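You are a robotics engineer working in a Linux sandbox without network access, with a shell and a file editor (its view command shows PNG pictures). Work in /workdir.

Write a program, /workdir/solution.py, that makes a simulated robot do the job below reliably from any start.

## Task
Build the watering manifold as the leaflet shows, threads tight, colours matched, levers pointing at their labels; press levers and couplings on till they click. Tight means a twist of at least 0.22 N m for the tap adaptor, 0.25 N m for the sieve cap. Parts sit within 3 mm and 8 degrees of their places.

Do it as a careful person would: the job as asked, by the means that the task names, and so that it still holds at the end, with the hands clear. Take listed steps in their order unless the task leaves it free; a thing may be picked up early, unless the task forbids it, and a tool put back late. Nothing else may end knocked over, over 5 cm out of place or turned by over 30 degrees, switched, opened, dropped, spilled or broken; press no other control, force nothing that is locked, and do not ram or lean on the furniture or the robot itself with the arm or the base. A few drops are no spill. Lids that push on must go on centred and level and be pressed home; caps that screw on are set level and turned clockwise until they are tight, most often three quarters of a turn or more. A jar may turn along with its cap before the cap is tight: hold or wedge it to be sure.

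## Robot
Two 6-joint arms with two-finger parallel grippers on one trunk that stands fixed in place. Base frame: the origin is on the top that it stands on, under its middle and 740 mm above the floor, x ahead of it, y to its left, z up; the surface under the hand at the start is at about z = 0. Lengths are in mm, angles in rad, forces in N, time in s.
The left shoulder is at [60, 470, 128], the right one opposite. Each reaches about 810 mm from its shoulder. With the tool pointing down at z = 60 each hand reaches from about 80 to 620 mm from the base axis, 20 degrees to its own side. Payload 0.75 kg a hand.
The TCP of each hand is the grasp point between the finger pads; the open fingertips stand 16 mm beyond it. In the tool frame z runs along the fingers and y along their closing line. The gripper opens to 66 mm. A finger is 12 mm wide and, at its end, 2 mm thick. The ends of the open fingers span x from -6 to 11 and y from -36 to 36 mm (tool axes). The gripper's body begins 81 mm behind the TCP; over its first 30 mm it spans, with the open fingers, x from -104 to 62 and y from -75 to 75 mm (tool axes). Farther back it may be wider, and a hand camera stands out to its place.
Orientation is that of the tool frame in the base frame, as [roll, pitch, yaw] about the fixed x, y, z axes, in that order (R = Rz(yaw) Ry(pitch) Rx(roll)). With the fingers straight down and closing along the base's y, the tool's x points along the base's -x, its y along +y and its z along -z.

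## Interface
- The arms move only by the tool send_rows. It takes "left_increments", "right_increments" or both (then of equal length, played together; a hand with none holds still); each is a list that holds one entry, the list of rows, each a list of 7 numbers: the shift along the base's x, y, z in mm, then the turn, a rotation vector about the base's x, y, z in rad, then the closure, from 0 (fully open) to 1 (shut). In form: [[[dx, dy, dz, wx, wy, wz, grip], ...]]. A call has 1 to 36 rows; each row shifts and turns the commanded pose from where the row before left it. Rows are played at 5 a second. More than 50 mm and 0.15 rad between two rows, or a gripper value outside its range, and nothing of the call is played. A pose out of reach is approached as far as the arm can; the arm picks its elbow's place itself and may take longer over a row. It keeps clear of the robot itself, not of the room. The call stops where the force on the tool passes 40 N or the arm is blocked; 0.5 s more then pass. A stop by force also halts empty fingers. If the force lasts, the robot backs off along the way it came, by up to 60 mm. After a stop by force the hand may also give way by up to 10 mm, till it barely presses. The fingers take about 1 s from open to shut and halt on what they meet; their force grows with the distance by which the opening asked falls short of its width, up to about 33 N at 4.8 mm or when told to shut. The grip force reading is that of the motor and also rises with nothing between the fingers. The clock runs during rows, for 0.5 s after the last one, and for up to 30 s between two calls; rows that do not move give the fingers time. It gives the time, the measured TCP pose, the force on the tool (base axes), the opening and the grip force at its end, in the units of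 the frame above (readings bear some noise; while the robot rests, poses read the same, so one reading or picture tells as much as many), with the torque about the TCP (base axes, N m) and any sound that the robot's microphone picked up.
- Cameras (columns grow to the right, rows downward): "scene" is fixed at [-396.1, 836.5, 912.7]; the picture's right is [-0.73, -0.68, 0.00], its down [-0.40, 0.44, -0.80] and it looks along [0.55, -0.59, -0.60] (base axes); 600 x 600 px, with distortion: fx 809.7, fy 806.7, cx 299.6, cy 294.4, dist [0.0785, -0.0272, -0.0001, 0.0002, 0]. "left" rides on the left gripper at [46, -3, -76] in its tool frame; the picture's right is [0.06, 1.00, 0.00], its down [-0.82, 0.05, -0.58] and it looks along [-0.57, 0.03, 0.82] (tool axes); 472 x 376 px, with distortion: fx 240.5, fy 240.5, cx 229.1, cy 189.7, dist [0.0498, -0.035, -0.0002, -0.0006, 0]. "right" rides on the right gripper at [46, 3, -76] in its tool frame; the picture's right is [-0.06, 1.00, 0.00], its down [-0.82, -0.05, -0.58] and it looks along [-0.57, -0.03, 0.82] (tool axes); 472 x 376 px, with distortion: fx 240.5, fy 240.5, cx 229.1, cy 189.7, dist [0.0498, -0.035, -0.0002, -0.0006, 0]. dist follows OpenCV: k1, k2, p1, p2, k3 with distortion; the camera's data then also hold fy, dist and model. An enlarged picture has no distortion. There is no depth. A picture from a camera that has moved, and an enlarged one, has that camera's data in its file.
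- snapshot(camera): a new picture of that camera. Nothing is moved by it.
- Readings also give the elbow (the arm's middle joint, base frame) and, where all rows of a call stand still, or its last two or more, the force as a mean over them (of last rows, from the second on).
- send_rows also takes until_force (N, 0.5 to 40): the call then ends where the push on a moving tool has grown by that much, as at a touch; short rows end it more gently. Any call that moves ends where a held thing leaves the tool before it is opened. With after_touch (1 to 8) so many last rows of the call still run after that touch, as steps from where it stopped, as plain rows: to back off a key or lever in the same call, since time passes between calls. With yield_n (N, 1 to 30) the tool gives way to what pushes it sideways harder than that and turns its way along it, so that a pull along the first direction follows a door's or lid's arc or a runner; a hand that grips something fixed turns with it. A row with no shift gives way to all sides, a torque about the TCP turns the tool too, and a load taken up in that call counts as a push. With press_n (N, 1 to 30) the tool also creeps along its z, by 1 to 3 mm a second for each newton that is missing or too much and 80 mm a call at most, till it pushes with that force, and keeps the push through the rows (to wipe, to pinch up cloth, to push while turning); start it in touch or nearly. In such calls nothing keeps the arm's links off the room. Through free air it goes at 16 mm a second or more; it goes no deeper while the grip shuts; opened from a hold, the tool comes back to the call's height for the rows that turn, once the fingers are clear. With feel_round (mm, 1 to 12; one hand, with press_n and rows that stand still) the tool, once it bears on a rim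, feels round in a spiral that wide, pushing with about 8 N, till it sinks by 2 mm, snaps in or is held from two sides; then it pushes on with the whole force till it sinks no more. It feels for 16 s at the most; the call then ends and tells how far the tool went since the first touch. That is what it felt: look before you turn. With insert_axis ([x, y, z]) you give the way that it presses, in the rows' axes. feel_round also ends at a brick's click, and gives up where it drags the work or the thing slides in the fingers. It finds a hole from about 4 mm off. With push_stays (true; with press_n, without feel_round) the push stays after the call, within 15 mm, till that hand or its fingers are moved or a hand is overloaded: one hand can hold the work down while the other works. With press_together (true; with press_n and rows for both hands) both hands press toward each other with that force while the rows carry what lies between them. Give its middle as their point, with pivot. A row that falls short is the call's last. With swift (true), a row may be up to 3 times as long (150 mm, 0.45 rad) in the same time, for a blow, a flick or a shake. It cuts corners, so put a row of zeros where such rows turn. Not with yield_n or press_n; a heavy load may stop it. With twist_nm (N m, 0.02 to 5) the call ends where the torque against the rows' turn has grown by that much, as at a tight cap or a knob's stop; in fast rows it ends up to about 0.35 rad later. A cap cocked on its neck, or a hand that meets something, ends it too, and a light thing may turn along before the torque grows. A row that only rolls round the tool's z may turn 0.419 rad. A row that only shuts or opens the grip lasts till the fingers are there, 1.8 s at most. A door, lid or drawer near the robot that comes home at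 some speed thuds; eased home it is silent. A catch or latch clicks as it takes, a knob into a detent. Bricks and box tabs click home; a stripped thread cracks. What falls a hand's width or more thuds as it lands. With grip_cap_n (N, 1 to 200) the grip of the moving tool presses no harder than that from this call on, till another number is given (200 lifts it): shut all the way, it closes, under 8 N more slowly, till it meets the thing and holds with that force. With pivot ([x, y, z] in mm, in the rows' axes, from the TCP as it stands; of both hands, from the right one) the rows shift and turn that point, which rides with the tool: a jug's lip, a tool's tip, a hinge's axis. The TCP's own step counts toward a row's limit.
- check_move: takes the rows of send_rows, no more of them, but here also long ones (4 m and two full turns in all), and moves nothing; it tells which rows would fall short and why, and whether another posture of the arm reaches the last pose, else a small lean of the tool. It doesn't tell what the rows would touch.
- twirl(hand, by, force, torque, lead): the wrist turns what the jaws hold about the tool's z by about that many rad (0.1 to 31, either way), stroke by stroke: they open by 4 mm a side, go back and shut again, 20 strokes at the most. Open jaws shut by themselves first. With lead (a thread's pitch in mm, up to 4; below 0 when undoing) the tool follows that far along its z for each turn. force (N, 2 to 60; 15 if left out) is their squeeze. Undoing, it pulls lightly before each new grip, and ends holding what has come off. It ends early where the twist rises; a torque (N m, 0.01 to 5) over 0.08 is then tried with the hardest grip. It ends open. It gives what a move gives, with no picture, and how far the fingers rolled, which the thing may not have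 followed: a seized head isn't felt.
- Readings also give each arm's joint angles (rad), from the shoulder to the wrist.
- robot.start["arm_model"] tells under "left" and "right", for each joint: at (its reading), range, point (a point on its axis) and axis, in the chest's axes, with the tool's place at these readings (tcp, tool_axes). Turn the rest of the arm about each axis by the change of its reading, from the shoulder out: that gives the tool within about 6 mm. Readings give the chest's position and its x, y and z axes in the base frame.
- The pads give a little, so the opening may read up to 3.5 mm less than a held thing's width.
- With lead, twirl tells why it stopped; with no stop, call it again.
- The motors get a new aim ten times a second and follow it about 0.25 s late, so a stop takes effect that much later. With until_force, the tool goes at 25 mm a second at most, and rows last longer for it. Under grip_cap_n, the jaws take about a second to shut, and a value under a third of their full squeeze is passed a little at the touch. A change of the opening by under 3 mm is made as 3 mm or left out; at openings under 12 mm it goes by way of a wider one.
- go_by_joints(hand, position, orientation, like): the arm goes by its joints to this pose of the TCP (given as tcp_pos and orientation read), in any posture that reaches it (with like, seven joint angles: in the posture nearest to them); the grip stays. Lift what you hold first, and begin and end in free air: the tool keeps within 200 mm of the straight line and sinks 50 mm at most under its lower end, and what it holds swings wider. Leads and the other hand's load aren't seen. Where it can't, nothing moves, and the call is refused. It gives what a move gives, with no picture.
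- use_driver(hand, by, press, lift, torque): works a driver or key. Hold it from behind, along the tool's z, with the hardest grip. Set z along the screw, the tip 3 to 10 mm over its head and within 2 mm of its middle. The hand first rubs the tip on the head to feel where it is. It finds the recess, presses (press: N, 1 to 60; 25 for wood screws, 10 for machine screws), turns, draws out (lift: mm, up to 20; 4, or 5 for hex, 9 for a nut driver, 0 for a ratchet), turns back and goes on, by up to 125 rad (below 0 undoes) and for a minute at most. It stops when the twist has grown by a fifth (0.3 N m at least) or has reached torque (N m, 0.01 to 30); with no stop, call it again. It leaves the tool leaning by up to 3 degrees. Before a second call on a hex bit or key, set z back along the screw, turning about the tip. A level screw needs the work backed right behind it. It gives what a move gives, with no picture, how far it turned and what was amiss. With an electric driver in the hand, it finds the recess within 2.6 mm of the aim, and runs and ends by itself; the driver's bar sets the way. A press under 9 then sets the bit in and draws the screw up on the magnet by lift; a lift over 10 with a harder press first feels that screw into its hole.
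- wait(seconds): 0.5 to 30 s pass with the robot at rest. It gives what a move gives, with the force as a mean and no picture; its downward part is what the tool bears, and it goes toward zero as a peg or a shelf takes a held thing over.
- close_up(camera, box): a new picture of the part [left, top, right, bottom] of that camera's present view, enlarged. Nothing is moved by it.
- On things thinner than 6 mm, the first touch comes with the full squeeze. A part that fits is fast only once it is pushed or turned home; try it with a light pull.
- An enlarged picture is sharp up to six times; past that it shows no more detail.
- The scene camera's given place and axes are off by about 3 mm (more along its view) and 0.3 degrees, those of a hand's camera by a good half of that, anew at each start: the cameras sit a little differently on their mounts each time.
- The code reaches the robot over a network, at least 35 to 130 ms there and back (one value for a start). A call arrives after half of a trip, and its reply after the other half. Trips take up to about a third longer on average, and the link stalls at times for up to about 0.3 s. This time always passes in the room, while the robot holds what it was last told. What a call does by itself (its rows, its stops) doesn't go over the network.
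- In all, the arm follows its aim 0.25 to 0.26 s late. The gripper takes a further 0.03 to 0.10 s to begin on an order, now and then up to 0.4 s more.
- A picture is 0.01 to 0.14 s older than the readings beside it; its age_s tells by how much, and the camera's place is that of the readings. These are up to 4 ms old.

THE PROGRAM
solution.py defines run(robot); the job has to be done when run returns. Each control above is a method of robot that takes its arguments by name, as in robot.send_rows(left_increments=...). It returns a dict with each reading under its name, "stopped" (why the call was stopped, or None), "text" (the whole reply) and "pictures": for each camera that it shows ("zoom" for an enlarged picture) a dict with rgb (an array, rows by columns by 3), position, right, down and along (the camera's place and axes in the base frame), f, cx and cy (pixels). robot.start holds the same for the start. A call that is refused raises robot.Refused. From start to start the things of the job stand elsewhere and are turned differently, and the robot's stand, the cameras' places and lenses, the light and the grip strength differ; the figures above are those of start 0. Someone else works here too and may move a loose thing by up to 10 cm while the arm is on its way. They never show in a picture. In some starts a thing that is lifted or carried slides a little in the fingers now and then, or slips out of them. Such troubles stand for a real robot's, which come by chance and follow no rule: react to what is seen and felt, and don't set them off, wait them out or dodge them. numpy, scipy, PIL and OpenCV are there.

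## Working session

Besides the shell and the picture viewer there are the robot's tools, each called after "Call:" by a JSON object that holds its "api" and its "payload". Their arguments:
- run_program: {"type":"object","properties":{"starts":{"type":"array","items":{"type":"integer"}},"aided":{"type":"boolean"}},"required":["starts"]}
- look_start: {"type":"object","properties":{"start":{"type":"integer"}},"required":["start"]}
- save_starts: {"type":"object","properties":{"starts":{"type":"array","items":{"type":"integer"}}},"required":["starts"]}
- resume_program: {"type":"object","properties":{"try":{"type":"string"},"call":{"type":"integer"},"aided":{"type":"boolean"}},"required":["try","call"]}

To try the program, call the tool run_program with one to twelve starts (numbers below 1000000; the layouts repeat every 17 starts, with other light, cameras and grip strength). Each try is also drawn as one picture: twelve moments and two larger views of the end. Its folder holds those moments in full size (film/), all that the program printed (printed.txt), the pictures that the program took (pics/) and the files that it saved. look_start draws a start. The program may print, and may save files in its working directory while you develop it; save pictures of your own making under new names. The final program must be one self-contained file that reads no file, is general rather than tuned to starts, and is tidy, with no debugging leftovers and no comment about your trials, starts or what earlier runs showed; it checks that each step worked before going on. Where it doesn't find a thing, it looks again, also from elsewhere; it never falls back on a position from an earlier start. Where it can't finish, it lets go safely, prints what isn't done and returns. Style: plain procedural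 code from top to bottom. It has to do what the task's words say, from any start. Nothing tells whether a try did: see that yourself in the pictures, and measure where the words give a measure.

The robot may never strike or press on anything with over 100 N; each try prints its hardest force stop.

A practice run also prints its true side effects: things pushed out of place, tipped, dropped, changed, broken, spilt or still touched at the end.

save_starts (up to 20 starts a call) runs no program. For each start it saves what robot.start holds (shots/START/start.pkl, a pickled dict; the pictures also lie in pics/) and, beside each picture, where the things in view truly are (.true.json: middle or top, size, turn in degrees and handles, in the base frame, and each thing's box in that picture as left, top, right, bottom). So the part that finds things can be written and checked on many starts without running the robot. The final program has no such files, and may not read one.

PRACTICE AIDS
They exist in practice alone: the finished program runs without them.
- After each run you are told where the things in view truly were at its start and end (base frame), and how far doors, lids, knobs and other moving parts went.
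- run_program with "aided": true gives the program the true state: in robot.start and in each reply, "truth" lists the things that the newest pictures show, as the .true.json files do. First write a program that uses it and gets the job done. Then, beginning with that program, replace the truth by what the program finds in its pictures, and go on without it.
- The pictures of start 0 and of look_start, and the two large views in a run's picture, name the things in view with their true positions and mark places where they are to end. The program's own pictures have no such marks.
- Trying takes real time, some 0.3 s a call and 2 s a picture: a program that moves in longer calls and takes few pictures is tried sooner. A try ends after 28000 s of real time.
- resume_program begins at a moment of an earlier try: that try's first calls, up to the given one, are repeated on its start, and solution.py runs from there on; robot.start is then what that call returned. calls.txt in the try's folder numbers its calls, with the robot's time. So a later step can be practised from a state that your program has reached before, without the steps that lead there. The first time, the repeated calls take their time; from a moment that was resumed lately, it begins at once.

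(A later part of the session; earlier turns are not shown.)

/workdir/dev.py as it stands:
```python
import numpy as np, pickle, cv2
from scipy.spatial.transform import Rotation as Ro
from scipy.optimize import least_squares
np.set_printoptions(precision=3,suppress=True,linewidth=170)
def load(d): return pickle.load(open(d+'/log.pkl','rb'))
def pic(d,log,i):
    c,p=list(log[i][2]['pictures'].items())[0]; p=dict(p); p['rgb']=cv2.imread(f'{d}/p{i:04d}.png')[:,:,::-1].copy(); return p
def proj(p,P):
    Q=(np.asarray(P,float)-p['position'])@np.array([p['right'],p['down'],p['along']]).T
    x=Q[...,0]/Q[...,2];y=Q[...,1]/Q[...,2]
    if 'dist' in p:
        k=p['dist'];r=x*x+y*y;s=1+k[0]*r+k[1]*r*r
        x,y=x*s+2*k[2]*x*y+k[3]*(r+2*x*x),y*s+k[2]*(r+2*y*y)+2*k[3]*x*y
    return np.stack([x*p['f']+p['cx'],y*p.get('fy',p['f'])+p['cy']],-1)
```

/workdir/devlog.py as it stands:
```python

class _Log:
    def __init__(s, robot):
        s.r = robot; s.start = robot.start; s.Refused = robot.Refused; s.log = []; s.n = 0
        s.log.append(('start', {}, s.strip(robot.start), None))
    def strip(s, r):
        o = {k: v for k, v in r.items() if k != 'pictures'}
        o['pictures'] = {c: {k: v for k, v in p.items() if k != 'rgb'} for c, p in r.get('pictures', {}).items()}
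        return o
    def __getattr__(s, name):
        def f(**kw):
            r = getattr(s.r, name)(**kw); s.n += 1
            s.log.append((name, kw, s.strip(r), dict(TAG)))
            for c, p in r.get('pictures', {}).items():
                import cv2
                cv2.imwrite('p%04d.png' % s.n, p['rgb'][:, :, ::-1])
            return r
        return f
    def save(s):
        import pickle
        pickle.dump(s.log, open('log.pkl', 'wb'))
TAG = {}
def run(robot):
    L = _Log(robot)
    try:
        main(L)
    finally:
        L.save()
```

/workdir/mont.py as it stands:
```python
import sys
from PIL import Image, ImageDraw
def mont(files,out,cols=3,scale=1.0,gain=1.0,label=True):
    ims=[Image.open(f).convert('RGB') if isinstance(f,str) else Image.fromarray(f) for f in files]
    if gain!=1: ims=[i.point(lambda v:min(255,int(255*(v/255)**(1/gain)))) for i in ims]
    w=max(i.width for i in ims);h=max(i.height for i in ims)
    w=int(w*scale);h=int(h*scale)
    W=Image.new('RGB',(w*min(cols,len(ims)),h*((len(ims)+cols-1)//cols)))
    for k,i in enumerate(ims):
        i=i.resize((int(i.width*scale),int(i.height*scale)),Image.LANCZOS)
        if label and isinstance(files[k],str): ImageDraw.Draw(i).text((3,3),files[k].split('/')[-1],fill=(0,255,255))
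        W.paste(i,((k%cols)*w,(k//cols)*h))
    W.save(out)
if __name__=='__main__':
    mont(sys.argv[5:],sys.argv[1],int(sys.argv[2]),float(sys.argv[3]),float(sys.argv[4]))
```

```bash
cd /workdir; mkdir -p src; cat > src/a_head.py <<'E'
"""Builds the watering manifold of the leaflet: sieve, cap, valves, adaptors, levers, couplings.

Lengths are in mm and angles in rad. A pose is a 4 x 4 matrix in the base frame. Everything is found
by fitting simple solid models to the pictures; the board also serves to calibrate the two arms.
"""
import cv2
import numpy as np
from scipy.optimize import least_squares
from scipy.spatial import ConvexHull
from scipy.spatial.transform import Rotation

HANDS = ("left", "right")
SIDE = {"left": 1, "right": -1}
OTHER = {"left": "right", "right": "left"}
COLOURS = ("red", "yellow", "blue", "orange")
X, Y, Z = np.eye(3)
DOWN = np.diag([-1.0, 1.0, -1.0])


# ---------------------------------------------------------------- poses

def turn(vector):
    return cv2.Rodrigues(np.asarray(vector, float))[0]


def turn_of(matrix):
    return Rotation.from_matrix(matrix[:3, :3]).as_rotvec()


def pose(place=(0, 0, 0), axes=np.eye(3)):
    matrix = np.eye(4)
    matrix[:3, :3], matrix[:3, 3] = axes, place
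    return matrix


def inverse(matrix):
    return pose(-matrix[:3, :3].T @ matrix[:3, 3], matrix[:3, :3].T)


def apply(matrix, points):
    return np.asarray(points, float) @ matrix[:3, :3].T + matrix[:3, 3]


def shifted(matrix, shift):
    return pose(matrix[:3, 3] + shift, matrix[:3, :3])


def heading(vector):
    return np.arctan2(vector[1], vector[0])


def length(vector):
    return float(np.linalg.norm(vector))


def unit(vectors):
    return vectors / np.maximum(np.linalg.norm(vectors, axis=-1, keepdims=True), 1e-9)


def wrapped(angle):
    return (angle + np.pi) % (2 * np.pi) - np.pi


def solid(colour, points):
    """A convex body: its corners, and its faces as planes."""
    points = np.array(points, float)
    planes = np.unique(ConvexHull(points).equations.round(4), axis=0)
    middle = (points.min(0) + points.max(0)) / 2
    return {"colour": colour, "points": points, "planes": planes, "middle": middle,
            "radius": np.linalg.norm(points - middle, axis=1).max()}


def turned(colour, profile, x=0.0, y=0.0, sides=40):
    """A round body about z from (height, radius) pairs."""
    angles = np.arange(sides) * 2 * np.pi / sides
    return solid(colour, [(x + r * np.cos(a), y + r * np.sin(a), z) for z, r in profile for a in angles])


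def block(colour, low, high, rounding=0.0):
    """A box, with its edges rounded."""
    low, high = np.array(low) + rounding, np.array(high) - rounding
    arc = unit(np.array([(i, j, 3 - i - j) for i in range(4) for j in range(4 - i)], float)) if rounding else np.zeros((1, 3))
    signs = [np.array((i, j, k)) for i in (-1, 1) for j in (-1, 1) for k in (-1, 1)]
    return solid(colour, np.vstack([np.where(s > 0, high, low) + rounding * s * arc for s in signs]))

E
cat > src/c_vision.py <<'E'

# ---------------------------------------------------------------- pictures

def make_view(picture, level=110.0):
    """A picture without distortion, with the camera's pose and the colour measures of its pixels."""
    rgb = picture["rgb"].astype(np.float32)
    logs = np.log(cv2.GaussianBlur(rgb, (0, 0), 1.0) + 4)
    warm, cool = logs[..., 0] - logs[..., 1], logs[..., 2] - logs[..., 1]
    light = np.exp(logs).mean(2)
    wood = (warm > 0.13) & (warm < 0.36) & (cool > -0.33) & (cool < -0.13) & (light > 45)
    if wood.mean() > 0.12:
        level = float(np.median(light[wood]))
        warm -= np.clip(np.median(warm[wood]) - 0.23, -0.07, 0.07)
        cool -= np.clip(np.median(cool[wood]) + 0.24, -0.07, 0.07)
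    axes = np.array([picture["right"], picture["down"], picture["along"]]).T
    return {"rgb": rgb, "level": level, "light": light / level, "warm": warm, "cool": cool, "maps": {},
            "camera": pose(picture["position"], Rotation.from_matrix(axes).as_matrix()),
            "f": picture["f"], "centre": np.array([picture["cx"], picture["cy"]]),
            "size": np.array(rgb.shape[1::-1])}


def ramp(values, zero, one):
    return np.clip((values - zero) / (one - zero), 0, 1)


def likeness(view, colour):
    """How much each pixel looks like a material, from 0 to 1."""
    if colour not in view["maps"]:
        warm, cool, light = view["warm"], view["cool"], view["light"]
        strength, hue = np.hypot(warm, cool), np.degrees(np.arctan2(cool, warm))
        if colour in HUES:
            low, high, weak, strong = HUES[colour]
            result = ramp(hue, low - 5, low + 3) * ramp(hue, high + 5, high - 3) * ramp(strength, weak, strong)
        elif colour in SHADES:
            low, high = SHADES[colour]
            result = ramp(0.7 * (warm - cool), 0.25, 0.14) * ramp(strength, 0.4, 0.25)
            result *= ramp(light, 0.8 * low - 0.01, 1.15 * low) * ramp(light, 1.25 * high, 0.9 * high)
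        elif colour == "bore":
            result = ramp(warm, 0.05, -0.1) * ramp(np.log(light), np.log(0.9), np.log(0.2))
        elif colour == "board":
            result = ramp(cool, -0.3, -0.4) * ramp(cool, -0.8, -0.65) * ramp(warm, 0.03, 0.13) * ramp(warm, 0.48, 0.38)
        else:
            result = ramp(0.7 * (warm - cool), 0.14, 0.25) * ramp(strength, 0.6, 0.48) * ramp(warm, 0.02, 0.1)
        view["maps"][colour] = result.astype(np.float32)
    return view["maps"][colour]


def project(view, points):
    local = apply(inverse(view["camera"]), points)
    return local[..., :2] / np.maximum(local[..., 2:], 1.0) * view["f"] + view["centre"]


def rays(view, pixels):
    flat = (np.asarray(pixels, float) - view["centre"]) / view["f"]
    return unit(np.concatenate([flat, np.ones_like(flat[..., :1])], -1)) @ view["camera"][:3, :3].T


def on_plane(view, pixels, height):
    eye, ways = view["camera"][:3, 3], rays(view, pixels)
    return eye + ways * ((height - eye[2]) / np.minimum(ways[..., 2:], -1e-3))


def sample(image, pixels):
    pixels = np.asarray(pixels, np.float32).reshape(len(pixels), -1, 2)
    return cv2.remap(image, pixels[..., 0], pixels[..., 1], cv2.INTER_LINEAR, borderMode=cv2.BORDER_REPLICATE)


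def cast(view, pixels, bodies):
    """The first solid of the bodies, (solids, pose) each, behind each pixel: its number (or -1) and distance."""
    ways = rays(view, pixels)
    first, depth, number = np.full(len(ways), -1), np.full(len(ways), 1e6), -1
    for solids, place in bodies:
        eye, local = apply(inverse(place), view["camera"][:3, 3]), ways @ place[:3, :3]
        for part in solids:
            number += 1
            toward = part["middle"] - eye
            near = np.flatnonzero(toward @ toward - np.maximum(local @ toward, 0) ** 2 < part["radius"] ** 2)
            if len(near):
                normals = part["planes"][:, :3]
                slopes = local[near] @ normals.T
                steps = -(normals @ eye + part["planes"][:, 3]) / np.where(abs(slopes) < 1e-9, 1e-9, slopes)
                enter = np.where(slopes <= -1e-9, steps, 0).max(1)
                hit = (enter < np.where(slopes > -1e-9, steps, 1e6).min(1)) & (enter < depth[near])
                first[near[hit]], depth[near[hit]] = number, enter[hit]
    return first, depth


def outline(view, solids, place, others, spacing=6.0):
    """Points on those outlines of a body's solids that should show as a change of colour."""
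    points, normals, owners = [], [], []
    eye, ahead = view["camera"][:3, 3], view["camera"][:3, 2]
    for number, part in enumerate(solids):
        corners = apply(place, part["points"])
        corners = corners[(corners - eye) @ ahead > 12]
        if part["colour"] == "unknown" or len(corners) < 4:
            continue
        flat = project(view, corners)
        if (flat.max(0) < 0).any() or (flat.min(0) > view["size"]).any():
            continue
        ring = cv2.convexHull(flat.astype(np.float32), returnPoints=False)[:, 0]
        ring = np.append(ring, ring[0])
        sides = np.diff(flat[ring], axis=0)
        along = np.append(0, np.cumsum(np.linalg.norm(sides, axis=1)))
        count = int(np.clip(along[-1] / spacing, 8, 160))
        where = np.interp((np.arange(count) + 0.5) * along[-1] / count, along, np.arange(len(ring)))
        side = np.minimum(where.astype(int), len(sides) - 1)
        share = (where - side)[:, None]
        points.append(corners[ring[side]] * (1 - share) + corners[ring[side + 1]] * share)
        normals.append(unit(sides[side] @ [[0, -1], [1, 0]]))
        owners.append(np.full(count, number))
    if not points:
        return np.zeros((0, 3)), np.zeros((0, 2)), np.zeros(0, str), np.zeros(0, int)
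    points, normals, owners = np.vstack(points), np.vstack(normals), np.concatenate(owners)
    pixels = project(view, points)
    keep = ((pixels > 5) & (pixels < view["size"] - 6)).all(1)
    points, normals, owners, pixels = points[keep], normals[keep], owners[keep], pixels[keep]
    bodies = [(solids, place)] + list(others)
    colours = np.array([part["colour"] for body in bodies for part in body[0]] + ["wood"])
    first, depth = cast(view, np.vstack([pixels + step * normals for step in (-0.7, -2.5, 0.7, 3.0)]), bodies)
    first, depth = first.reshape(4, -1), depth.reshape(4, -1)
    own = colours[owners]
    keep = (first[0] == owners) & (colours[first[1]] == own)
    for outside in (2, 3):
        keep &= (colours[first[outside]] != own) & (colours[first[outside]] != "unknown")
    keep &= depth[2] > np.linalg.norm(points - eye, axis=1) - 2.5
    return points[keep], normals[keep], own[keep], owners[keep]


def edge_scores(view, pixels, normals, colours, offsets, gap=2.0):
    """How plainly each outline point's colour ends there, with the point moved by each of its offsets."""
    scores = np.zeros(offsets.shape[:2], np.float32)
    for colour in np.unique(colours):
        rows = colours == colour
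        image = likeness(view, colour)
        if gap > 2:
            image = cv2.GaussianBlur(image, (0, 0), gap / 2)
        spots, step = pixels[rows, None] + offsets[rows], gap * normals[rows, None]
        scores[rows] = (sample(image, spots - step) - sample(image, spots + step)) * (2.0 if colour == "bore" else 1.0)
    return scores


def best_shift(view, points, normals, colours, reach):
    """The shift of an outline in the picture that suits it best, and how well it then suits."""
    pixels, shift, score = project(view, points), np.zeros(2), 0.0
    while True:
        step = max(reach / 8, 1.0)
        grid = shift + step * np.mgrid[-8:9, -8:9].reshape(2, -1).T
        scores = edge_scores(view, pixels, normals, colours, np.broadcast_to(grid, (len(pixels), len(grid), 2)),
                             max(2.0, step)).mean(0)
        shift, score = grid[scores.argmax()], scores.max()
        if step == 1:
            return shift, score
        reach = 1.5 * step


def find_edges(view, pixels, normals, colours, reach):
    """How far outward each outline point lies from the picture's edge, and whether it has one."""
    steps = np.arange(-reach, reach + 0.1, 0.5)
    scores = edge_scores(view, pixels, normals, colours, normals[:, None] * steps[None, :, None])
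    scores = cv2.blur(scores, (3, 1))
    best = (scores * (1 - 0.35 * (steps / reach) ** 2)).argmax(1)
    offsets, strength = steps[best], scores[np.arange(len(best)), best]
    across = np.arange(-3.5, 3.6, 0.5)
    for _ in range(2):
        line = pixels[:, None] + normals[:, None] * (offsets[:, None] + across)[..., None]
        profile = sum(sample(view["rgb"], line + k * (normals @ [[0, 1], [-1, 0]])[:, None]) for k in (-2, -1, 0, 1, 2)) / 5
        inside, outside = profile[:, :3].mean(1), profile[:, -3:].mean(1)
        change = inside - outside
        share = ((profile[:, 3:-3] - outside[:, None]) * change[:, None]).sum(2) / ((change ** 2).sum(1)[:, None] + 1)
        offsets = offsets + np.clip(np.clip(share, -0.2, 1.2).sum(1) * 0.5 - 2.25, -1.5, 1.5)
    return offsets, (strength > 0.25) & (np.linalg.norm(change, axis=1) > 9)


def fit(view, solids, start, others, spread, about=None, reach=6.0):
    """Moves a body from its expected pose till its outline lies on the picture's edges.

    spread tells how far it may shift along and turn about the axes of the pose `about`, and reach how far
    off it may be in the picture. Returns the pose, the share of the outline that was met, and what the
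    picture tells of the six freedoms (an information matrix).
    """
    about = start if about is None else about
    spread, state = np.maximum(spread, 1e-5), np.zeros(6)
    place, share, information = start, 0.0, np.zeros((6, 6))
    ranges = ([reach] if reach > 6 else []) + [6.0, 4.0, 3.0, 2.0]
    for span in ranges:
        points, normals, colours, _ = outline(view, solids, place, others)
        if len(points) < 12:
            return place, 0.0, np.zeros((6, 6))
        pixels, local = project(view, points), apply(inverse(place), points)
        if span > 6:
            offsets, found = normals @ best_shift(view, points, normals, colours, span)[0], np.ones(len(points), bool)
        else:
            offsets, found = find_edges(view, pixels, normals, colours, span)
        goal = (pixels * normals).sum(1) + offsets
        for _ in range(5):
            def misses(values):
                moved = about @ pose(values[:3], turn(values[3:])) @ inverse(about) @ start
                return (project(view, apply(moved, local)) * normals).sum(1) - goal
            miss = misses(state)
            slopes = np.array([misses(state + step) - miss for step in np.eye(6) * 1e-4]).T / 1e-4
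            weights = found / (1 + (miss / (span / 3.5)) ** 2) ** 2 * (0.02 if span > 6 else 3 / span ** 2)
            information = slopes.T @ (slopes * weights[:, None])
            state = state - np.linalg.solve(information + np.diag(spread ** -2.0),
                                            slopes.T @ (weights * miss) + state / spread ** 2)
        place = about @ pose(state[:3], turn(state[3:])) @ inverse(about) @ start
        share = float((found & (abs(misses(state)) < 1.5)).mean())
    return place, share, information

E
cat > shapes_dev.py <<'E'
exec(open('src/a_head.py').read()); exec(open('src/c_vision.py').read())
HUES={"red":(-28,20,.45,.65),"orange":(-67,-30,.55,.75),"yellow":(-102,-70,.62,.85),"blue":(110,165,.25,.45),"green":(-170,-112,.12,.3),"brass":(-95,-50,.25,.5)}
SHADES={"white":(1.15,9),"grey":(.5,2.2),"black":(0,.68),"mesh":(.6,2.2)}
GB=dict(xb=40,xf=-115,yl=222.5,yr=-137.5,pr=1.5,lx=-106,lh=8,lw=28,bw=18,byl=202.5,byr=-122.5,bt=46,br=8,nr=13.2,oz=63,ori=8.3,bigy=177.5,bigr=21,bigz=80,bigi=16.2,cw=9,ct=28,cr=4,dr=13.5,dz=32,sh=4,sz=42,sc=1,sx=-65,pitch=65,sxb=29,sxf=-80,syl=213,syr=-129.5,sr=4,b0=10,c0=10)
def board(g):
    S=[block('board',(g['xf'],g['yr'],0),(g['xb'],g['yl'],10),g['pr']),block('green',(-g['bw'],g['byr'],g['b0']),(g['bw'],g['byl'],g['bt']),g['br']),
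       turned('green',[(10,g['bigr']),(g['bigz'],g['bigr'])],0,g['bigy']),turned('bore',[(g['bigz'],g['bigi']),(g['bigz']+.05,g['bigi'])],0,g['bigy'])]
    S.append(solid('unknown',[(13*np.cos(a),y,28+13*np.sin(a)) for a in np.arange(12)*np.pi/6 for y in (200,214)]+[(9*np.cos(a),236,28+9*np.sin(a)) for a in np.arange(12)*np.pi/6]))
    for i,c in enumerate(COLOURS):
        y=(1.5-i)*g['pitch'];h=g['sh'];k=h-g['sc']
        S+=[block(c,(g['lx']-g['lh'],y-g['lw'],10),(g['lx']+g['lh'],y+g['lw'],10.1)),turned('green',[(40,g['nr']),(g['oz'],g['nr'])],0,y),turned('bore',[(g['oz'],g['ori']),(g['oz']+.05,g['ori'])],0,y),
            block('green',(g['sx'],y-g['cw'],g['c0']),(0,y+g['cw'],g['ct']),g['cr']),turned('green',[(10,g['dr']),(g['dz'],g['dr'])],g['sx'],y),
            solid('brass',[(g['sx']+a*r,y+b*r,z) for a in(-1,1) for b in(-1,1) for r,z in((h,g['dz']),(h,g['sz']-g['sc']),(k,g['sz']))])]
    for a in('sxb','sxf'):
        for b in('syl','syr'): S.append(turned('grey',[(10,g['sr']),(11,g['sr'])],g[a],g[b],16))
    return S
def fingers(w):
    return [solid('unknown',[(x,s*y,z) for x,y,z in [(-9,w/2-2,19),(13,w/2-2,19),(-9,w/2+6,19),(13,w/2+6,19),(-22,w/2-2,-70),(26,w/2-2,-70),(-22,w/2+35,-70),(26,w/2+35,-70)]]) for s in(-1,1)]
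def show(view,items,sc=1):
    im=np.clip(view['rgb'],0,255).astype(np.uint8).copy()
    if sc!=1: im=cv2.resize(im,None,fx=sc,fy=sc,interpolation=cv2.INTER_CUBIC)
    for P,col in items:
        for u in (project(view,P)+.5)*sc-.5:
            if abs(u).max()<4000: cv2.circle(im,(int(u[0]*8),int(u[1]*8)),7,col,-1,cv2.LINE_AA,3)
    return im
def refine(make,g,names,cases,passes=3,prior=3.):
    """cases: dicts view, place, others, spread, about"""
    g=dict(g)
    for it in range(passes):
        S=make(g);D=[make({**g,n:g[n]+.05}) for n in names];A=np.eye(len(names))/prior**2;b=np.zeros(len(names));sh=[]
        for c in cases:
            v=c['view'];c['place'],s,_=fit(v,S,c['place'],c['others'],c['spread'],c.get('about'));sh.append(s);c['share']=s
            P,N,C,O=outline(v,S,c['place'],c['others'])
            if len(P)<12 or s<.3: continue
            u=project(v,P);off,ok=find_edges(v,u,N,C,4. if it<passes-1 else 3.)
            def sup(S,pl):
                r=np.zeros(len(P))
                for o in np.unique(O):
                    q=apply(pl,S[o]['points']);r[O==o]=(N[O==o]@project(v,q).T).max(1)
                return r
            r0=sup(S,c['place']);ok&=abs(r0-(u*N).sum(1))<.5
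            J=np.array([(sup(d,c['place'])-r0)/.05 for d in D]).T
            ab=c.get('about',c['place'])
            K=np.array([(sup(S,ab@pose(e[:3],turn(e[3:]))@inverse(ab)@c['place'])-r0)/1e-3 for e in np.eye(6)*1e-3]).T
            w=ok/(1+(off/1.5)**2)
            H=K.T@(K*w[:,None])+np.diag(np.maximum(c['spread'],1e-5)**-2.);JK=J.T@(K*w[:,None])
            A+=J.T@(J*w[:,None])-JK@np.linalg.solve(H,JK.T);b+=J.T@(w*off)-JK@np.linalg.solve(H,K.T@(w*off))
        d=np.linalg.solve(A,b)
        for n,e in zip(names,d): g[n]=round(float(g[n]+np.clip(e,-1.5,1.5)),2)
        print('share',np.mean(sh).round(3),'step',abs(d).max().round(2))
    return g
E
cat > g4.py <<'E'
from dev import *
from shapes_dev import *
from mont import mont
import json
B={0:(357.3,-94.5,0),1:(360.5,-96.3,0),4:(309.9,-131.2,0),5:(360.5,3.7,0),7:(311,62,.006),9:(363,-94.6,0)}
cases=[];S=board(GB)
def add(p,s):
    v=make_view(p);pl=pose((B[s][0],B[s][1],0),turn(Z*B[s][2]))
    pl,sh,_=fit(v,S,pl,[],np.array([5,5,3,.004,.004,.01]),reach=20)
    cases.append(dict(view=v,place=pl,others=[],spread=np.array([5,5,.3,.002,.002,.01])));print(s,sh)
for s in (1,5,7,9,0,4):
    d=f'runs/004_start{s}';add(pic(d,load(d),4),s)
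for i in (4,5,6,7):
    p={k:np.array(v) for k,v in json.load(open(f'runs/003_start9/pics/00{i}_zoom.json')).items()};p['rgb']=cv2.imread(f'runs/003_start9/pics/00{i}_zoom.png')[:,:,::-1];add(p,9)
g=refine(board,GB,[k for k in GB if k not in('pitch','sc')],cases,5);print(g)
S=board(g)
mont([show(c['view'],[(outline(c['view'],S,c['place'],[])[0],(255,0,255))]) for c in [cases[k] for k in(0,2,7)]],'v/a.png',3,1)
E
time python3 g4.py
```

```text
1 0.6908284023668639
5 0.6810730253353204
7 0.5893939393939394
9 0.763744427934621
0 0.548440065681445
4 0.3970345963756178
9 0.7694610778443114
9 0.5700712589073634
9 0.5796875
9 0.5925324675324676
share 0.618 step 2.02
share 0.768 step 1.12
share 0.796 step 0.64
share 0.766 step 0.64
share 0.779 step 0.39
{'xb': 39.16, 'xf': -113.7, 'yl': 221.49, 'yr': -136.84, 'pr': -0.6, 'lx': -105.04, 'lh': 8.1, 'lw': 28.03, 'bw': 19.73, 'byl': 201.41, 'byr': -122.3, 'bt': 47.19, 'br': 7.01, 'nr': 13.52, 'oz': 64.48, 'ori': 8.57, 'bigy': 177.82, 'bigr': 22.33, 'bigz': 81.28, 'bigi': 16.36, 'cw': 9.58, 'ct': 29.03, 'cr': 6.66, 'dr': 13.67, 'dz': 32.87, 'sh': 3.52, 'sz': 42.1, 'sc': 1, 'sx': -64.73, 'pitch': 65, 'sxb': 30.52, 'sxf': -79.63, 'syl': 212.54, 'syr': -128.85, 'sr': 3.9, 'b0': 12.66, 'c0': 9.92}
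real	0m11.742s
user	0m18.791s
sys	0m1.051s
```

View /workdir/v/a.png

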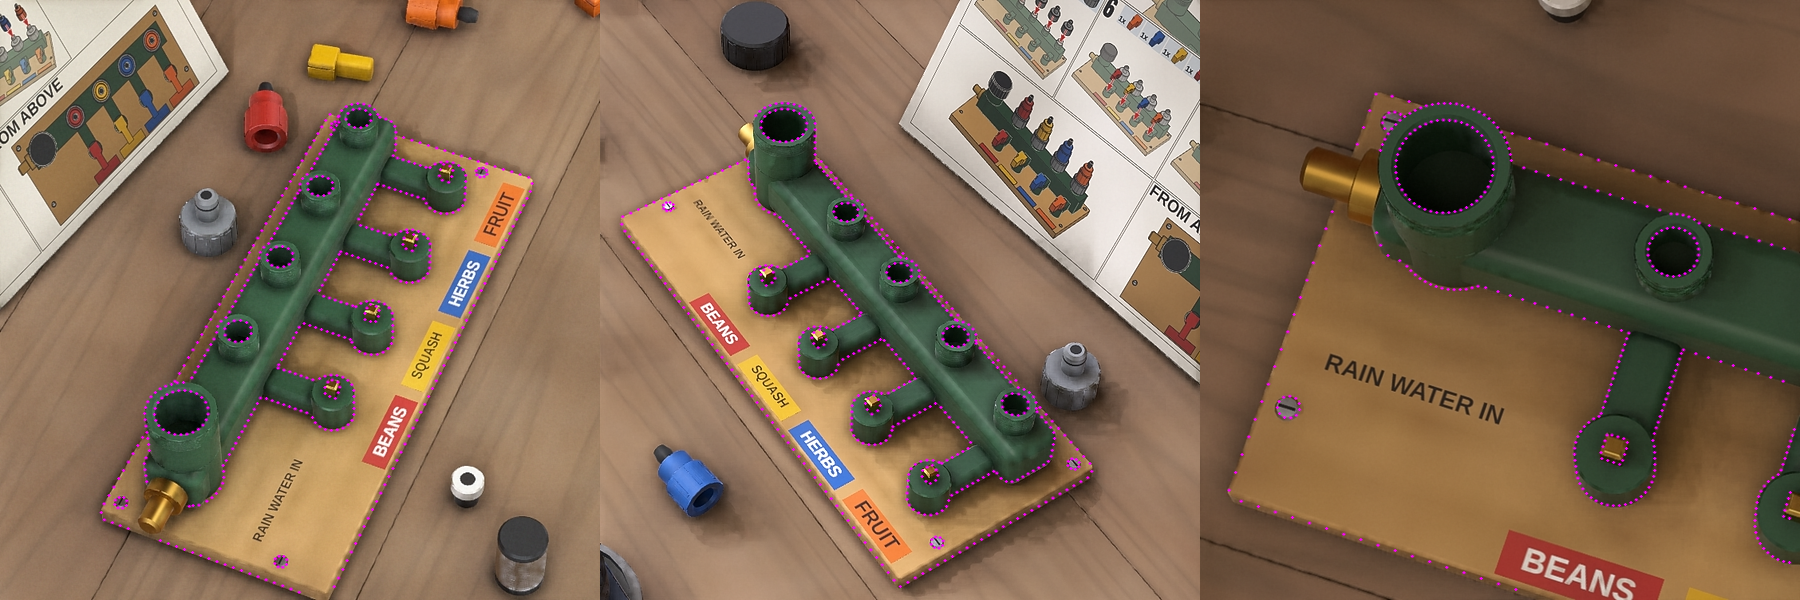

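```bash
cd /workdir; cat > k1.py <<'E'
from dev import *
from shapes_dev import *
def chain(m,st):
    k=[0,1,3,4,5,6];C=pose(st['chest position'],np.array(st['chest axes']).T)
    return dict(at=np.array(m['at'])[k],point=apply(C,np.array(m['point'])[k]),axis=unit(np.array(m['axis'])[k]@C[:3,:3].T),tool=C@pose(m['tcp'],Ro.from_matrix(np.array(m['tool_axes']).T).as_matrix()))
def fk(c,q):
    T=np.eye(4)
    for j in range(6):
        R=turn(c['axis'][j]*(q[j]-c['at'][j]));T=T@pose(c['point'][j]-R@c['point'][j],R)
    return T@c['tool']
def ik(c,T,q):
    def f(q):
        A=fk(c,q);return np.r_[A[:3,3]-T[:3,3],200*turn_of(A[:3,:3]@T[:3,:3].T)]
    return least_squares(f,q).x
def rd(r,h): return pose(r[h+'_tcp_pos'],Ro.from_euler('xyz',r[h+'_orientation']).as_matrix())
def jq(r,h): return np.array(r[h+'_joint angles'])[[0,1,3,4,5,6]]
if __name__=='__main__':
  for s in (0,1):
    log=load(f'runs/004_start{s}');st=log[0][2];C={h:chain(st['arm_model'][h],st) for h in HANDS}
    for h in HANDS:
        last=jq(st,h)
        for n,kw,r,t in log[1:]:
            if n=='send_rows' and t['h']==h:
                q=jq(r,h);T=rd(r,h);A=fk(C[h],q);qc=ik(C[h],pose(t['p'],t['R']),q)
                print(h[0],(A[:3,3]-T[:3,3]).round(1),'dq',(qc-last).round(2),'lag',((qc-q)*1000).round(),'F',r[h+'_ft_force'],r[h+'_moment']);last=q
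        if s==1:break
E
python3 k1.py
```

```text
l [-0.1  0.3  0.4] dq [-1.35 -0.8   0.67 -0.    0.12 -1.34] lag [  8.  -7.  24. -17. -27.  -2.] F [-2.2, -1.3, -3.8] [0.05, -0.06, 0.04]
l [0.3 0.  0.4] dq [ 1.44  1.04 -0.83 -0.01 -0.19  2.66] lag [ -8.  -3.   6.  24. -18.   5.] F [-3.9, 5.9, -3.7] [-0.06, -0.05, -0.01]
l [ 0.2  0.2 -0.4] dq [ 0.06 -0.31  0.68  0.06 -0.44 -0.29] lag [ -5. -15.   4.  23. -13. -13.] F [3.8, -5.4, -0.1] [0.08, 0.01, -0.04]
l [0.  0.2 0.7] dq [-0.08  0.15 -0.43 -0.04  0.28 -0.62] lag [ -2.  15. -23.   7.  10.  -1.] F [-3.8, 5.6, -2.3] [-0.11, 0.02, -0.01]
l [ 0.3  0.4 -0. ] dq [ 0.05 -0.04  0.09  0.09 -0.03 -1.42] lag [ 12. -17.   1. -15.  -4.   3.] F [3.2, -6.0, 0.9] [-0.05, -0.1, 0.0]
l [ 0.2 -0.2 -0.3] dq [ 0.09 -0.3   0.55 -0.1  -0.37  1.47] lag [-4. -8.  1.  8. -5. -3.] F [2.3, -5.8, 0.6] [0.09, 0.06, 0.01]
l [ 0.  -0.1  0.5] dq [-0.18  0.   -0.04  0.02  0.04 -1.65] lag [  7.  10.  -9. -19. -11.  11.] F [-3.3, 3.7, -1.8] [-0.07, -0.1, 0.01]
l [0.3 0.3 0.2] dq [ 0.19  0.36 -0.56 -0.09  0.17  1.01] lag [  6.  24. -37. -10.  17.  13.] F [-2.4, 5.3, -1.1] [-0.02, 0.05, -0.02]
l [0.4 0.  0.4] dq [-0.13  0.   -0.17  0.11  0.25  0.97] lag [-10.  -3. -12.  23.   0.   1.] F [-2.1, 3.9, -2.1] [-0.04, -0.06, -0.01]
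l [-0.   0.  -0.2] dq [-0.12 -0.5   0.85  0.05 -0.52 -2.14] lag [ 11.  -6.   2. -24. -16.  22.] F [2.8, -3.9, 0.3] [0.09, 0.01, -0.03]
l [0.7 0.3 0.8] dq [-0.42 -0.28  0.25  0.04  0.06 -0.55] lag [ 12. -17.  25. -14. -30.  12.] F [3.0, -1.3, 0.7] [-0.01, -0.08, 0.01]
l [-0.   0.1  0.5] dq [ 0.27  0.25 -0.4  -0.11  0.17  0.27] lag [ 15.   6.  -8. -28. -10.  18.] F [-3.5, 2.5, -1.6] [-0.04, 0.02, 0.01]
l [ 0.3 -0.  -0.1] dq [ 0.24 -0.04  0.08 -0.04 -0.11  0.49] lag [ 16. -14.  12. -30. -19.  25.] F [3.5, -3.6, 1.4] [0.08, 0.1, 0.02]
l [ 0.  -0.1  0.2] dq [-1.36 -0.36 -0.11 -0.06  0.55 -0.09] lag [ 33.  -3.  17. -26. -25.  27.] F [-2.9, -0.6, -2.9] [-0.04, -0.1, -0.03]
r [ 0.1 -0.4  0.2] dq [-1.31 -0.58  0.45  0.    0.12 -1.3 ] lag [ 13.  -6.  18. -14. -18.   3.] F [-3.0, 1.0, -3.0] [-0.05, -0.1, 0.0]
r [-0.3  0.   0.4] dq [ 1.41  0.65 -0.06 -0.1  -0.64  1.83] lag [ -1.  11. -18.   5.   1.  -1.] F [-2.1, -3.8, -0.7] [-0.01, 0.04, -0.02]
r [-0.1  0.4 -0.2] dq [ 0.13 -0.11 -0.02  0.12  0.09 -0.19] lag [ -1.  -9. -20.   9.  11.  -8.] F [0.6, 0.6, -2.8] [0.1, -0.08, 0.02]
r [ 0.4 -0.   0.5] dq [ 0.03 -0.01  0.05 -0.05  0.02 -0.67] lag [  5. -10.   5.  -7.  -3.  -1.] F [2.9, 5.6, 0.9] [0.01, 0.03, 0.0]
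r [ 0.3 -0.4 -0.1] dq [-0.07  0.35 -0.56  0.02  0.22  0.95] lag [ -5.   9. -18.  13.  10.   3.] F [-3.0, -6.6, -2.3] [0.1, -0.03, 0.01]
r [0.2 0.2 0.3] dq [-0.06 -0.07  0.11  0.06 -0.08 -0.86] lag [  1. -20.   4.  -1.  -1.  -5.] F [4.3, 7.7, 1.8] [-0.13, 0.04, -0.01]
r [-0.4  0.2 -0.7] dq [ 0.07  0.13 -0.1  -0.02 -0.09  1.09] lag [ -7.   9. -18.  17.  -5.  -5.] F [-2.2, -5.5, -0.8] [-0.1, 0.12, -0.03]
r [-0.3  0.1 -0.2] dq [-0.03 -0.07 -0.06 -0.08  0.2   0.23] lag [-10. -21. -14.  13.  -2.   3.] F [0.5, 0.7, -2.8] [0.12, -0.04, 0.04]
r [-0.2  0.2  0.3] dq [ 0.1  -0.2   0.45  0.1  -0.26 -0.24] lag [ -3. -17.   4.  16.  -9. -11.] F [2.6, 6.2, -0.3] [-0.11, -0.03, 0.0]
r [-0.1  0.1  0.1] dq [-0.34 -0.22  0.13  0.03 -0.03 -2.2 ] lag [ 10. -17.   5. -18. -17.   9.] F [1.9, 2.0, -1.1] [0.05, -0.17, 0.03]
r [-0.3  0.1 -0.6] dq [-0.31 -0.33  0.45  0.11 -0.19 -0.47] lag [ 18. -18.  33. -14. -48.  13.] F [3.8, 1.5, 1.0] [-0.07, 0.11, 0.03]
r [-0.  -0.2 -0.1] dq [ 0.42  0.05 -0.25 -0.18  0.12  0.93] lag [ 18.  11.  -6. -21. -14.  22.] F [-2.8, -2.7, -1.9] [0.11, -0.04, 0.01]
r [-0.2  0.3 -0.3] dq [ 0.01 -0.22  0.3  -0.02  0.04  0.02] lag [ 14.  -1.  19. -23. -14.  23.] F [1.9, 2.5, 0.7] [0.14, -0.07, -0.02]
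r [-0.1  0.1  0.2] dq [-1.3  -0.01 -0.43 -0.02  0.49 -0.37] lag [ 23. -11.  26. -23. -22.  20.] F [-1.8, 1.3, -3.4] [-0.05, -0.09, 0.0]
l [ 0.2 -0.1 -0.1] dq [-1.39 -1.17  1.33 -0.   -0.17 -1.39] lag [ 26.  -9.  26. -19. -28.  18.] F [-1.9, -1.1, -4.2] [0.04, -0.1, 0.01]
l [0.3 0.3 0.1] dq [ 1.45  0.74 -0.24  0.01 -0.5   1.31] lag [  3.  29. -33.  -0.   3.   1.] F [-2.5, 4.0, -0.6] [0.04, -0.02, 0.0]
l [ 0.6  0.3 -0.2] dq [ 0.04  0.24 -0.36 -0.1   0.12  0.3 ] lag [  4.  32. -45.  -3.  22.   4.] F [-2.2, 6.3, -1.8] [-0.08, -0.02, 0.01]
l [ 0.4  0.  -0. ] dq [-0.07 -0.14  0.2   0.11 -0.1  -1.34] lag [ 11. -16.   3. -20. -16.   7.] F [4.2, -5.7, 1.1] [0.1, 0.03, 0.02]
l [ 0.1 -0.1  0.2] dq [-0.1  -0.13  0.09 -0.    0.06  2.08] lag [ -7. -13.   8.  20.  -7.  -5.] F [3.7, -4.9, 0.2] [-0.09, -0.04, -0.01]
l [-0.1 -0.2 -0.1] dq [ 0.28  0.07 -0.08 -0.06 -0.   -1.25] lag [ 10.  17. -12. -10.  -2.   3.] F [-1.5, 4.0, -1.9] [-0.1, -0.01, 0.03]
l [0.2 0.2 0.5] dq [ 0.03  0.08 -0.05  0.01 -0.1  -0.27] lag [ 13.  17. -20. -12.  -3.   4.] F [-2.3, 5.3, -1.0] [0.12, 0.0, 0.02]
l [-0.4 -0.2 -0.2] dq [-0.01 -0.2   0.31 -0.08 -0.1   1.59] lag [ -7. -12.   7.  18. -10.  -5.] F [3.1, -4.8, -0.1] [-0.07, 0.02, 0.03]
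l [-0.  -0.2 -0.6] dq [-0.07  0.37 -0.7   0.1   0.42 -0.31] lag [ -4.  20. -35.  20.  15.  -6.] F [-2.9, 5.1, -1.5] [0.01, -0.03, -0.02]
l [ 0.6 -0.6  0.6] dq [-0.49 -0.76  1.15  0.03 -0.46 -2.51] lag [ 19. -14.  29. -22. -43.  24.] F [3.6, -2.5, 0.5] [0.06, 0.09, -0.03]
l [0.4 0.  0.4] dq [ 0.3  -0.13  0.13 -0.   -0.13  0.53] lag [ 30.  -8.  25. -27. -39.  35.] F [2.1, -2.9, 0.5] [0.08, 0.07, -0.01]
l [ 0.5 -0.1  0.4] dq [-0.23  0.13 -0.21 -0.05  0.17 -0.46] lag [ 22.   4.   9. -31. -30.  22.] F [-2.7, 1.7, -1.9] [-0.08, -0.03, -0.02]
l [ 0.3  0.1 -0.3] dq [ 0.36 -0.24  0.1  -0.04  0.07  0.67] lag [ 31.  -4.  19. -23. -21.  35.] F [2.2, -2.2, 0.8] [-0.03, -0.09, 0.01]
l [ 0.4 -0.1  0.2] dq [-1.34  0.02 -0.36 -0.04  0.41 -0.2 ] lag [ 22. -12.  32. -28. -26.  16.] F [-1.6, -1.7, -3.4] [-0.04, -0.12, -0.01]
```

```bash
cd /workdir; cat > e3.py <<'E'
import numpy as np, cv2
from scipy.spatial.transform import Rotation as Ro
def main(robot):
    st=dict(robot.start);h='left'
    cmd=np.array(st[h+'_tcp_pos'])
    def rows(R,tag='',**kw):
        nonlocal cmd
        R=[list(map(float,r))+[0]*(7-len(r)) for r in R]
        r=robot.send_rows(left_increments=[R],**kw);cmd=cmd+np.array(R)[:,:3].sum(0)
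        print(tag,'t %.1f'%r['time'],np.array(R)[:,:3].sum(0).round(1),'off',(np.array(r[h+'_tcp_pos'])-cmd).round(1),r[h+'_orientation'],r[h+'_ft_force'],r['stopped'] or '')
        return r
    rows([(np.array([330,150,150])-cmd)/6]*6)
    for i in range(2): rows([[0,0,0]],'zero')
    r=robot.wait(seconds=3);print(np.array(r[h+'_tcp_pos'])-cmd)
    for d in ([2,0,0],[-2,0,0],[0,0,-2],[0,0,2]):
        for i in range(6): rows([d])
    for d in ([0,0,-30],[0,0,30],[30,0,0],[-30,0,0],[0,30,0],[0,-30,0]):
        rows([d],'fast');rows([[0,0,0]]*2,'zero')
    for d in ([0,0,-30],[0,0,30],[30,0,0],[-30,0,0],[0,30,0],[0,-30,0]):
        rows([np.array(d)/10]*10,'slow')
    for k in range(4):
        d=np.random.default_rng(k).normal(0,15,3);rows([d],'jump')
        A=[np.zeros(3)]+[np.array([a,-a,a])*(-1)**i for i,a in enumerate([8,7,6,5,4,3,2,1])]+[np.zeros(3)]
        rows(list(np.diff(A,axis=0)),'dither')
E
cat e3.py devlog.py > solution.py
```

```text
(no output)
```

Call:
{"api": "run_program", "payload": {"starts": [9]}}

```text
start 9: the program ran to its end; ended at 63 s after 54 calls; force stops 0; side effects: none; picture: runs/007_start9/film.png
truly, at the start (base frame, mm): check valve middle [469.0, 238.0, 12.0], turned -24.0 degrees; check valve middle [455.0, 78.0, 12.0], turned 117.0 degrees; check valve middle [199.0, 314.0, 12.0], turned -160.0 degrees; check valve middle [143.0, 130.0, 12.0], turned -177.0 degrees; mesh sieve middle [386.0, 325.0, 23.0], turned 149.0 degrees; tap adaptor middle [360.0, 218.0, 22.0], turned 35.0 degrees; red hose coupling middle [268.0, -484.0, 15.0], turned -81.0 degrees; red tap lever middle [429.0, -309.0, 8.0], turned 133.0 degrees; tap adaptor middle [567.0, 347.0, 22.0], turned -94.0 degrees; yellow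 hose coupling middle [339.0, -331.0, 15.0], turned 25.0 degrees; yellow tap lever middle [445.0, -104.0, 8.0], turned -104.0 degrees; tap adaptor middle [209.0, 182.0, 22.0], turned 112.0 degrees; blue hose coupling middle [215.0, -23.0, 15.0], turned -125.0 degrees; blue tap lever middle [338.0, -409.0, 8.0], turned -3.0 degrees; tap adaptor middle [93.0, 311.0, 22.0], turned 26.0 degrees; orange hose coupling middle [193.0, -109.0, 15.0], turned -108.0 degrees
truly, at the end (base frame, mm): check valve middle [469.0, 238.0, 12.0], turned -24.0 degrees; check valve middle [455.0, 78.0, 12.0], turned 117.0 degrees; check valve middle [199.0, 314.0, 12.0], turned -160.0 degrees; check valve middle [143.0, 130.0, 12.0], turned -177.0 degrees; mesh sieve middle [386.0, 325.0, 23.0], turned 149.0 degrees; tap adaptor middle [360.0, 218.0, 22.0], turned 35.0 degrees; red hose coupling middle [268.0, -484.0, 15.0], turned -81.0 degrees; red tap lever middle [429.0, -309.0, 8.0], turned 133.0 degrees; tap adaptor middle [567.0, 347.0, 22.0], turned -94.0 degrees; yellow hose coupling middle [339.0, -331.0, 15.0], turned 25.0 degrees; yellow tap lever middle [445.0, -104.0, 8.0], turned -104.0 degrees; tap adaptor middle [209.0, 182.0, 22.0], turned 112.0 degrees; blue hose coupling middle [215.0, -23.0, 15.0], turned -125.0 degrees; blue tap lever middle [338.0, -409.0, 8.0], turned -3.0 degrees; tap adaptor middle [93.0, 311.0, 22.0], turned 26.0 degrees; orange hose coupling middle [193.0, -109.0, 15.0], turned -108.0 degrees
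 1.4, -2.3] 
 t 24.4 [0. 0. 2.] off [ -2.    2.4 -10.9] [3.112, -0.022, 3.138] [-0.3, 0.3, -2.1] 
 t 25.2 [0. 0. 2.] off [ -2.1   2.2 -10.8] [3.112, -0.022, 3.138] [-0.9, 0.2, -3.3] 
fast t 25.9 [  0.   0. -30.] off [ 0.  -0.2  4. ] [3.134, -0.003, 3.138] [-0.4, -1.6, 1.9] 
zero t 26.9 [0. 0. 0.] off [-0.5  0.3  2.8] [3.134, -0.003, 3.138] [0.3, -1.0, 2.9] 
fast t 27.6 [ 0.  0. 30.] off [ -1.1   1.2 -10.8] [3.114, -0.021, 3.138] [-0.1, 0.6, -2.3] 
zero t 28.5 [0. 0. 0.] off [ -1.1   1.6 -10.1] [3.112, -0.023, 3.138] [0.5, -0.4, -2.2] 
fast t 29.3 [30.  0.  0.] off [-1.9  1.7 -1.9] [3.127, -0.01, 3.142] [-2.8, 4.0, -1.5] 
zero t 30.2 [0. 0. 0.] off [-1.5  1.3 -1.6] [3.127, -0.01, 3.142] [-3.5, 3.6, -2.2] 
fast t 31.0 [-30.   0.   0.] off [ 0.7 -1.8 -6.4] [3.117, -0.018, 3.135] [5.2, -4.3, 0.5] 
zero t 31.9 [0. 0. 0.] off [ 0.4 -1.3 -6.6] [3.117, -0.017, 3.136] [4.2, -3.8, 0.3] 
fast t 32.7 [ 0. 30.  0.] off [ 0.  -1.6 -4.4] [3.121, -0.017, 3.141] [3.5, -2.9, 0.1] 
zero t 33.6 [0. 0. 0.] off [-0.7 -1.  -4.6] [3.119, -0.018, 3.14] [3.1, -3.9, 0.8] 
fast t 34.4 [  0. -30.   0.] off [-2.5  2.1 -1.6] [3.127, -0.009, 3.135] [-3.3, 3.7, -1.3] 
zero t 35.3 [0. 0. 0.] off [-2.2  1.7 -1.4] [3.127, -0.009, 3.135] [-2.3, 3.9, -1.3] 
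slow t 37.9 [  0.   0. -30.] off [-0.9  0.3  3.3] [3.134, -0.003, 3.136] [-0.2, 0.2, 2.7] 
slow t 40.4 [ 0.  0. 30.] off [ -2.2   1.9 -11.3] [3.11, -0.024, 3.136] [-0.3, 0.1, -3.6] 
slow t 43.0 [30.  0.  0.] off [-3.5  1.4 -1.3] [3.128, -0.011, 3.138] [-3.6, 4.1, -2.0] 
slow t 45.5 [-30.   0.   0.] off [ 0.5  0.2 -7. ] [3.117, -0.019, 3.138] [4.2, -4.4, 0.6] 
slow t 48.0 [ 0. 30.  0.] off [-1.5 -1.2 -4.5] [3.119, -0.017, 3.138] [3.3, -3.9, 0.7] 
slow t 50.6 [  0. -30.   0.] off [-1.7  3.4 -1.6] [3.128, -0.009, 3.138] [-4.2, 4.6, -1.3] 
jump t 51.5 [ 1.9 -2.   9.6] off [-2.1  3.3 -1.7] [3.128, -0.009, 3.138] [-2.3, 3.2, -2.7] 
dither t 53.9 [0. 0. 0.] off [-1.   1.7 -4.7] [3.121, -0.016, 3.138] [1.9, -0.9, 0.3] 
jump t 54.6 [ 5.2 12.3  5. ] off [ 0.1 -2.5 -7.4] [3.122, -0.014, 3.14] [3.2, -5.0, 0.4] 
dither t 57.0 [0. 0. 0.] off [-2.2  0.7 -4.8] [3.121, -0.016, 3.138] [-0.9, 1.0, 0.4] 
jump t 57.7 [ 2.8 -7.8 -6.2] off [-2.4  4.5 -1.1] [3.122, -0.014, 3.138] [-2.8, 3.6, -0.5] 
dither t 60.1 [0. 0. 0.] off [-1.   2.1 -5.5] [3.119, -0.018, 3.138] [1.3, -1.4, -1.4] 
jump t 60.8 [ 30.6 -38.3   6.3] off [-1.6  4.  -2. ] [3.126, -0.011, 3.138] [-4.3, 4.4, -0.6] 
dither t 63.2 [0. 0. 0.] off [-0.   0.9 -7.6] [3.121, -0.016, 3.138] [2.6, -2.8, 1.0]
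```

```bash
cd /workdir; head -32 $(ls -d runs/*|tail -1)/printed.txt
```

```text
 t 1.8 [ -25.9 -148.5 -119.3] off [-3.7  3.7 -0.8] [3.123, -0.014, 3.135] [-3.1, 3.2, -1.5] 
zero t 2.5 [0. 0. 0.] off [-3.3  3.3 -1.2] [3.123, -0.014, 3.137] [-2.0, 3.3, -1.8] 
zero t 3.2 [0. 0. 0.] off [-3.2  3.2 -1.1] [3.124, -0.014, 3.136] [-2.7, 2.9, 0.0] 
[-3.   2.8 -0.7]
 t 7.5 [2. 0. 0.] off [-4.2  2.  -1.2] [3.124, -0.012, 3.137] [-3.0, 3.4, -1.1] 
 t 8.3 [2. 0. 0.] off [-3.9  1.3 -0.7] [3.128, -0.011, 3.138] [-3.0, 3.3, -1.6] 
 t 9.0 [2. 0. 0.] off [-3.8  2.1 -1.3] [3.128, -0.011, 3.138] [-2.3, 3.4, -1.8] 
 t 9.8 [2. 0. 0.] off [-4.4  1.2 -1.1] [3.128, -0.009, 3.138] [-3.1, 3.0, -1.6] 
 t 10.5 [2. 0. 0.] off [-3.4  1.5 -1.4] [3.128, -0.011, 3.138] [-3.9, 3.9, -1.6] 
 t 11.3 [2. 0. 0.] off [-3.8  1.3 -1.6] [3.128, -0.011, 3.138] [-3.2, 2.9, -1.7] 
 t 12.0 [-2.  0.  0.] off [-1.5  1.4 -1.6] [3.128, -0.011, 3.138] [-0.9, 2.1, -1.4] 
 t 12.8 [-2.  0.  0.] off [ 0.4  1.4 -1.6] [3.128, -0.011, 3.138] [2.2, -2.4, 1.3] 
 t 13.5 [-2.  0.  0.] off [ 0.4  0.3 -2.2] [3.126, -0.012, 3.138] [2.7, -3.1, 1.3] 
 t 14.3 [-2.  0.  0.] off [ 0.4  0.9 -4.3] [3.122, -0.014, 3.138] [2.9, -3.2, 1.6] 
 t 15.2 [-2.  0.  0.] off [ 0.8  0.8 -6. ] [3.119, -0.017, 3.138] [3.9, -4.3, 0.8] 
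 t 15.9 [-2.  0.  0.] off [ 0.4  0.7 -7. ] [3.117, -0.019, 3.138] [3.8, -2.7, 0.5] 
 t 16.6 [ 0.  0. -2.] off [ 0.2  0.3 -6. ] [3.117, -0.019, 3.138] [4.5, -4.1, 0.3] 
 t 17.6 [ 0.  0. -2.] off [-0.2  0.4 -5.7] [3.119, -0.018, 3.138] [3.2, -4.9, 1.1] 
 t 18.3 [ 0.  0. -2.] off [ 0.1  0.2 -4.8] [3.121, -0.015, 3.138] [4.2, -3.1, 1.2] 
 t 19.1 [ 0.  0. -2.] off [ 0.2  0.  -3.2] [3.123, -0.014, 3.138] [3.2, -3.0, 1.0] 
 t 19.8 [ 0.  0. -2.] off [-0.1  0.3 -3.5] [3.123, -0.014, 3.138] [3.1, -2.9, 0.8] 
 t 20.6 [ 0.  0. -2.] off [-0.3  0.1 -2.7] [3.124, -0.012, 3.138] [1.7, -4.2, 1.3] 
 t 21.3 [0. 0. 2.] off [-0.4  0.2 -4.7] [3.124, -0.012, 3.138] [2.7, -1.5, -1.3] 
 t 22.1 [0. 0. 2.] off [-1.1  1.1 -6.6] [3.121, -0.016, 3.138] [1.7, -1.2, -1.0] 
 t 22.9 [0. 0. 2.] off [-1.4  1.9 -8.3] [3.117, -0.019, 3.138] [0.1, 0.4, -0.9] 
 t 23.7 [0. 0. 2.] off [-2.1  2.4 -9.8] [3.114, -0.021, 3.138] [-0.8, 1.4, -2.3] 
 t 24.4 [0. 0. 2.] off [ -2.    2.4 -10.9] [3.112, -0.022, 3.138] [-0.3, 0.3, -2.1] 
 t 25.2 [0. 0. 2.] off [ -2.1   2.2 -10.8] [3.112, -0.022, 3.138] [-0.9, 0.2, -3.3] 
fast t 25.9 [  0.   0. -30.] off [ 0.  -0.2  4. ] [3.134, -0.003, 3.138] [-0.4, -1.6, 1.9] 
zero t 26.9 [0. 0. 0.] off [-0.5  0.3  2.8] [3.134, -0.003, 3.138] [0.3, -1.0, 2.9] 
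fast t 27.6 [ 0.  0. 30.] off [ -1.1   1.2 -10.8] [3.114, -0.021, 3.138] [-0.1, 0.6, -2.3] 
zero t 28.5 [0. 0. 0.] off [ -1.1   1.6 -10.1] [3.112, -0.023, 3.138] [0.5, -0.4, -2.2] 
```

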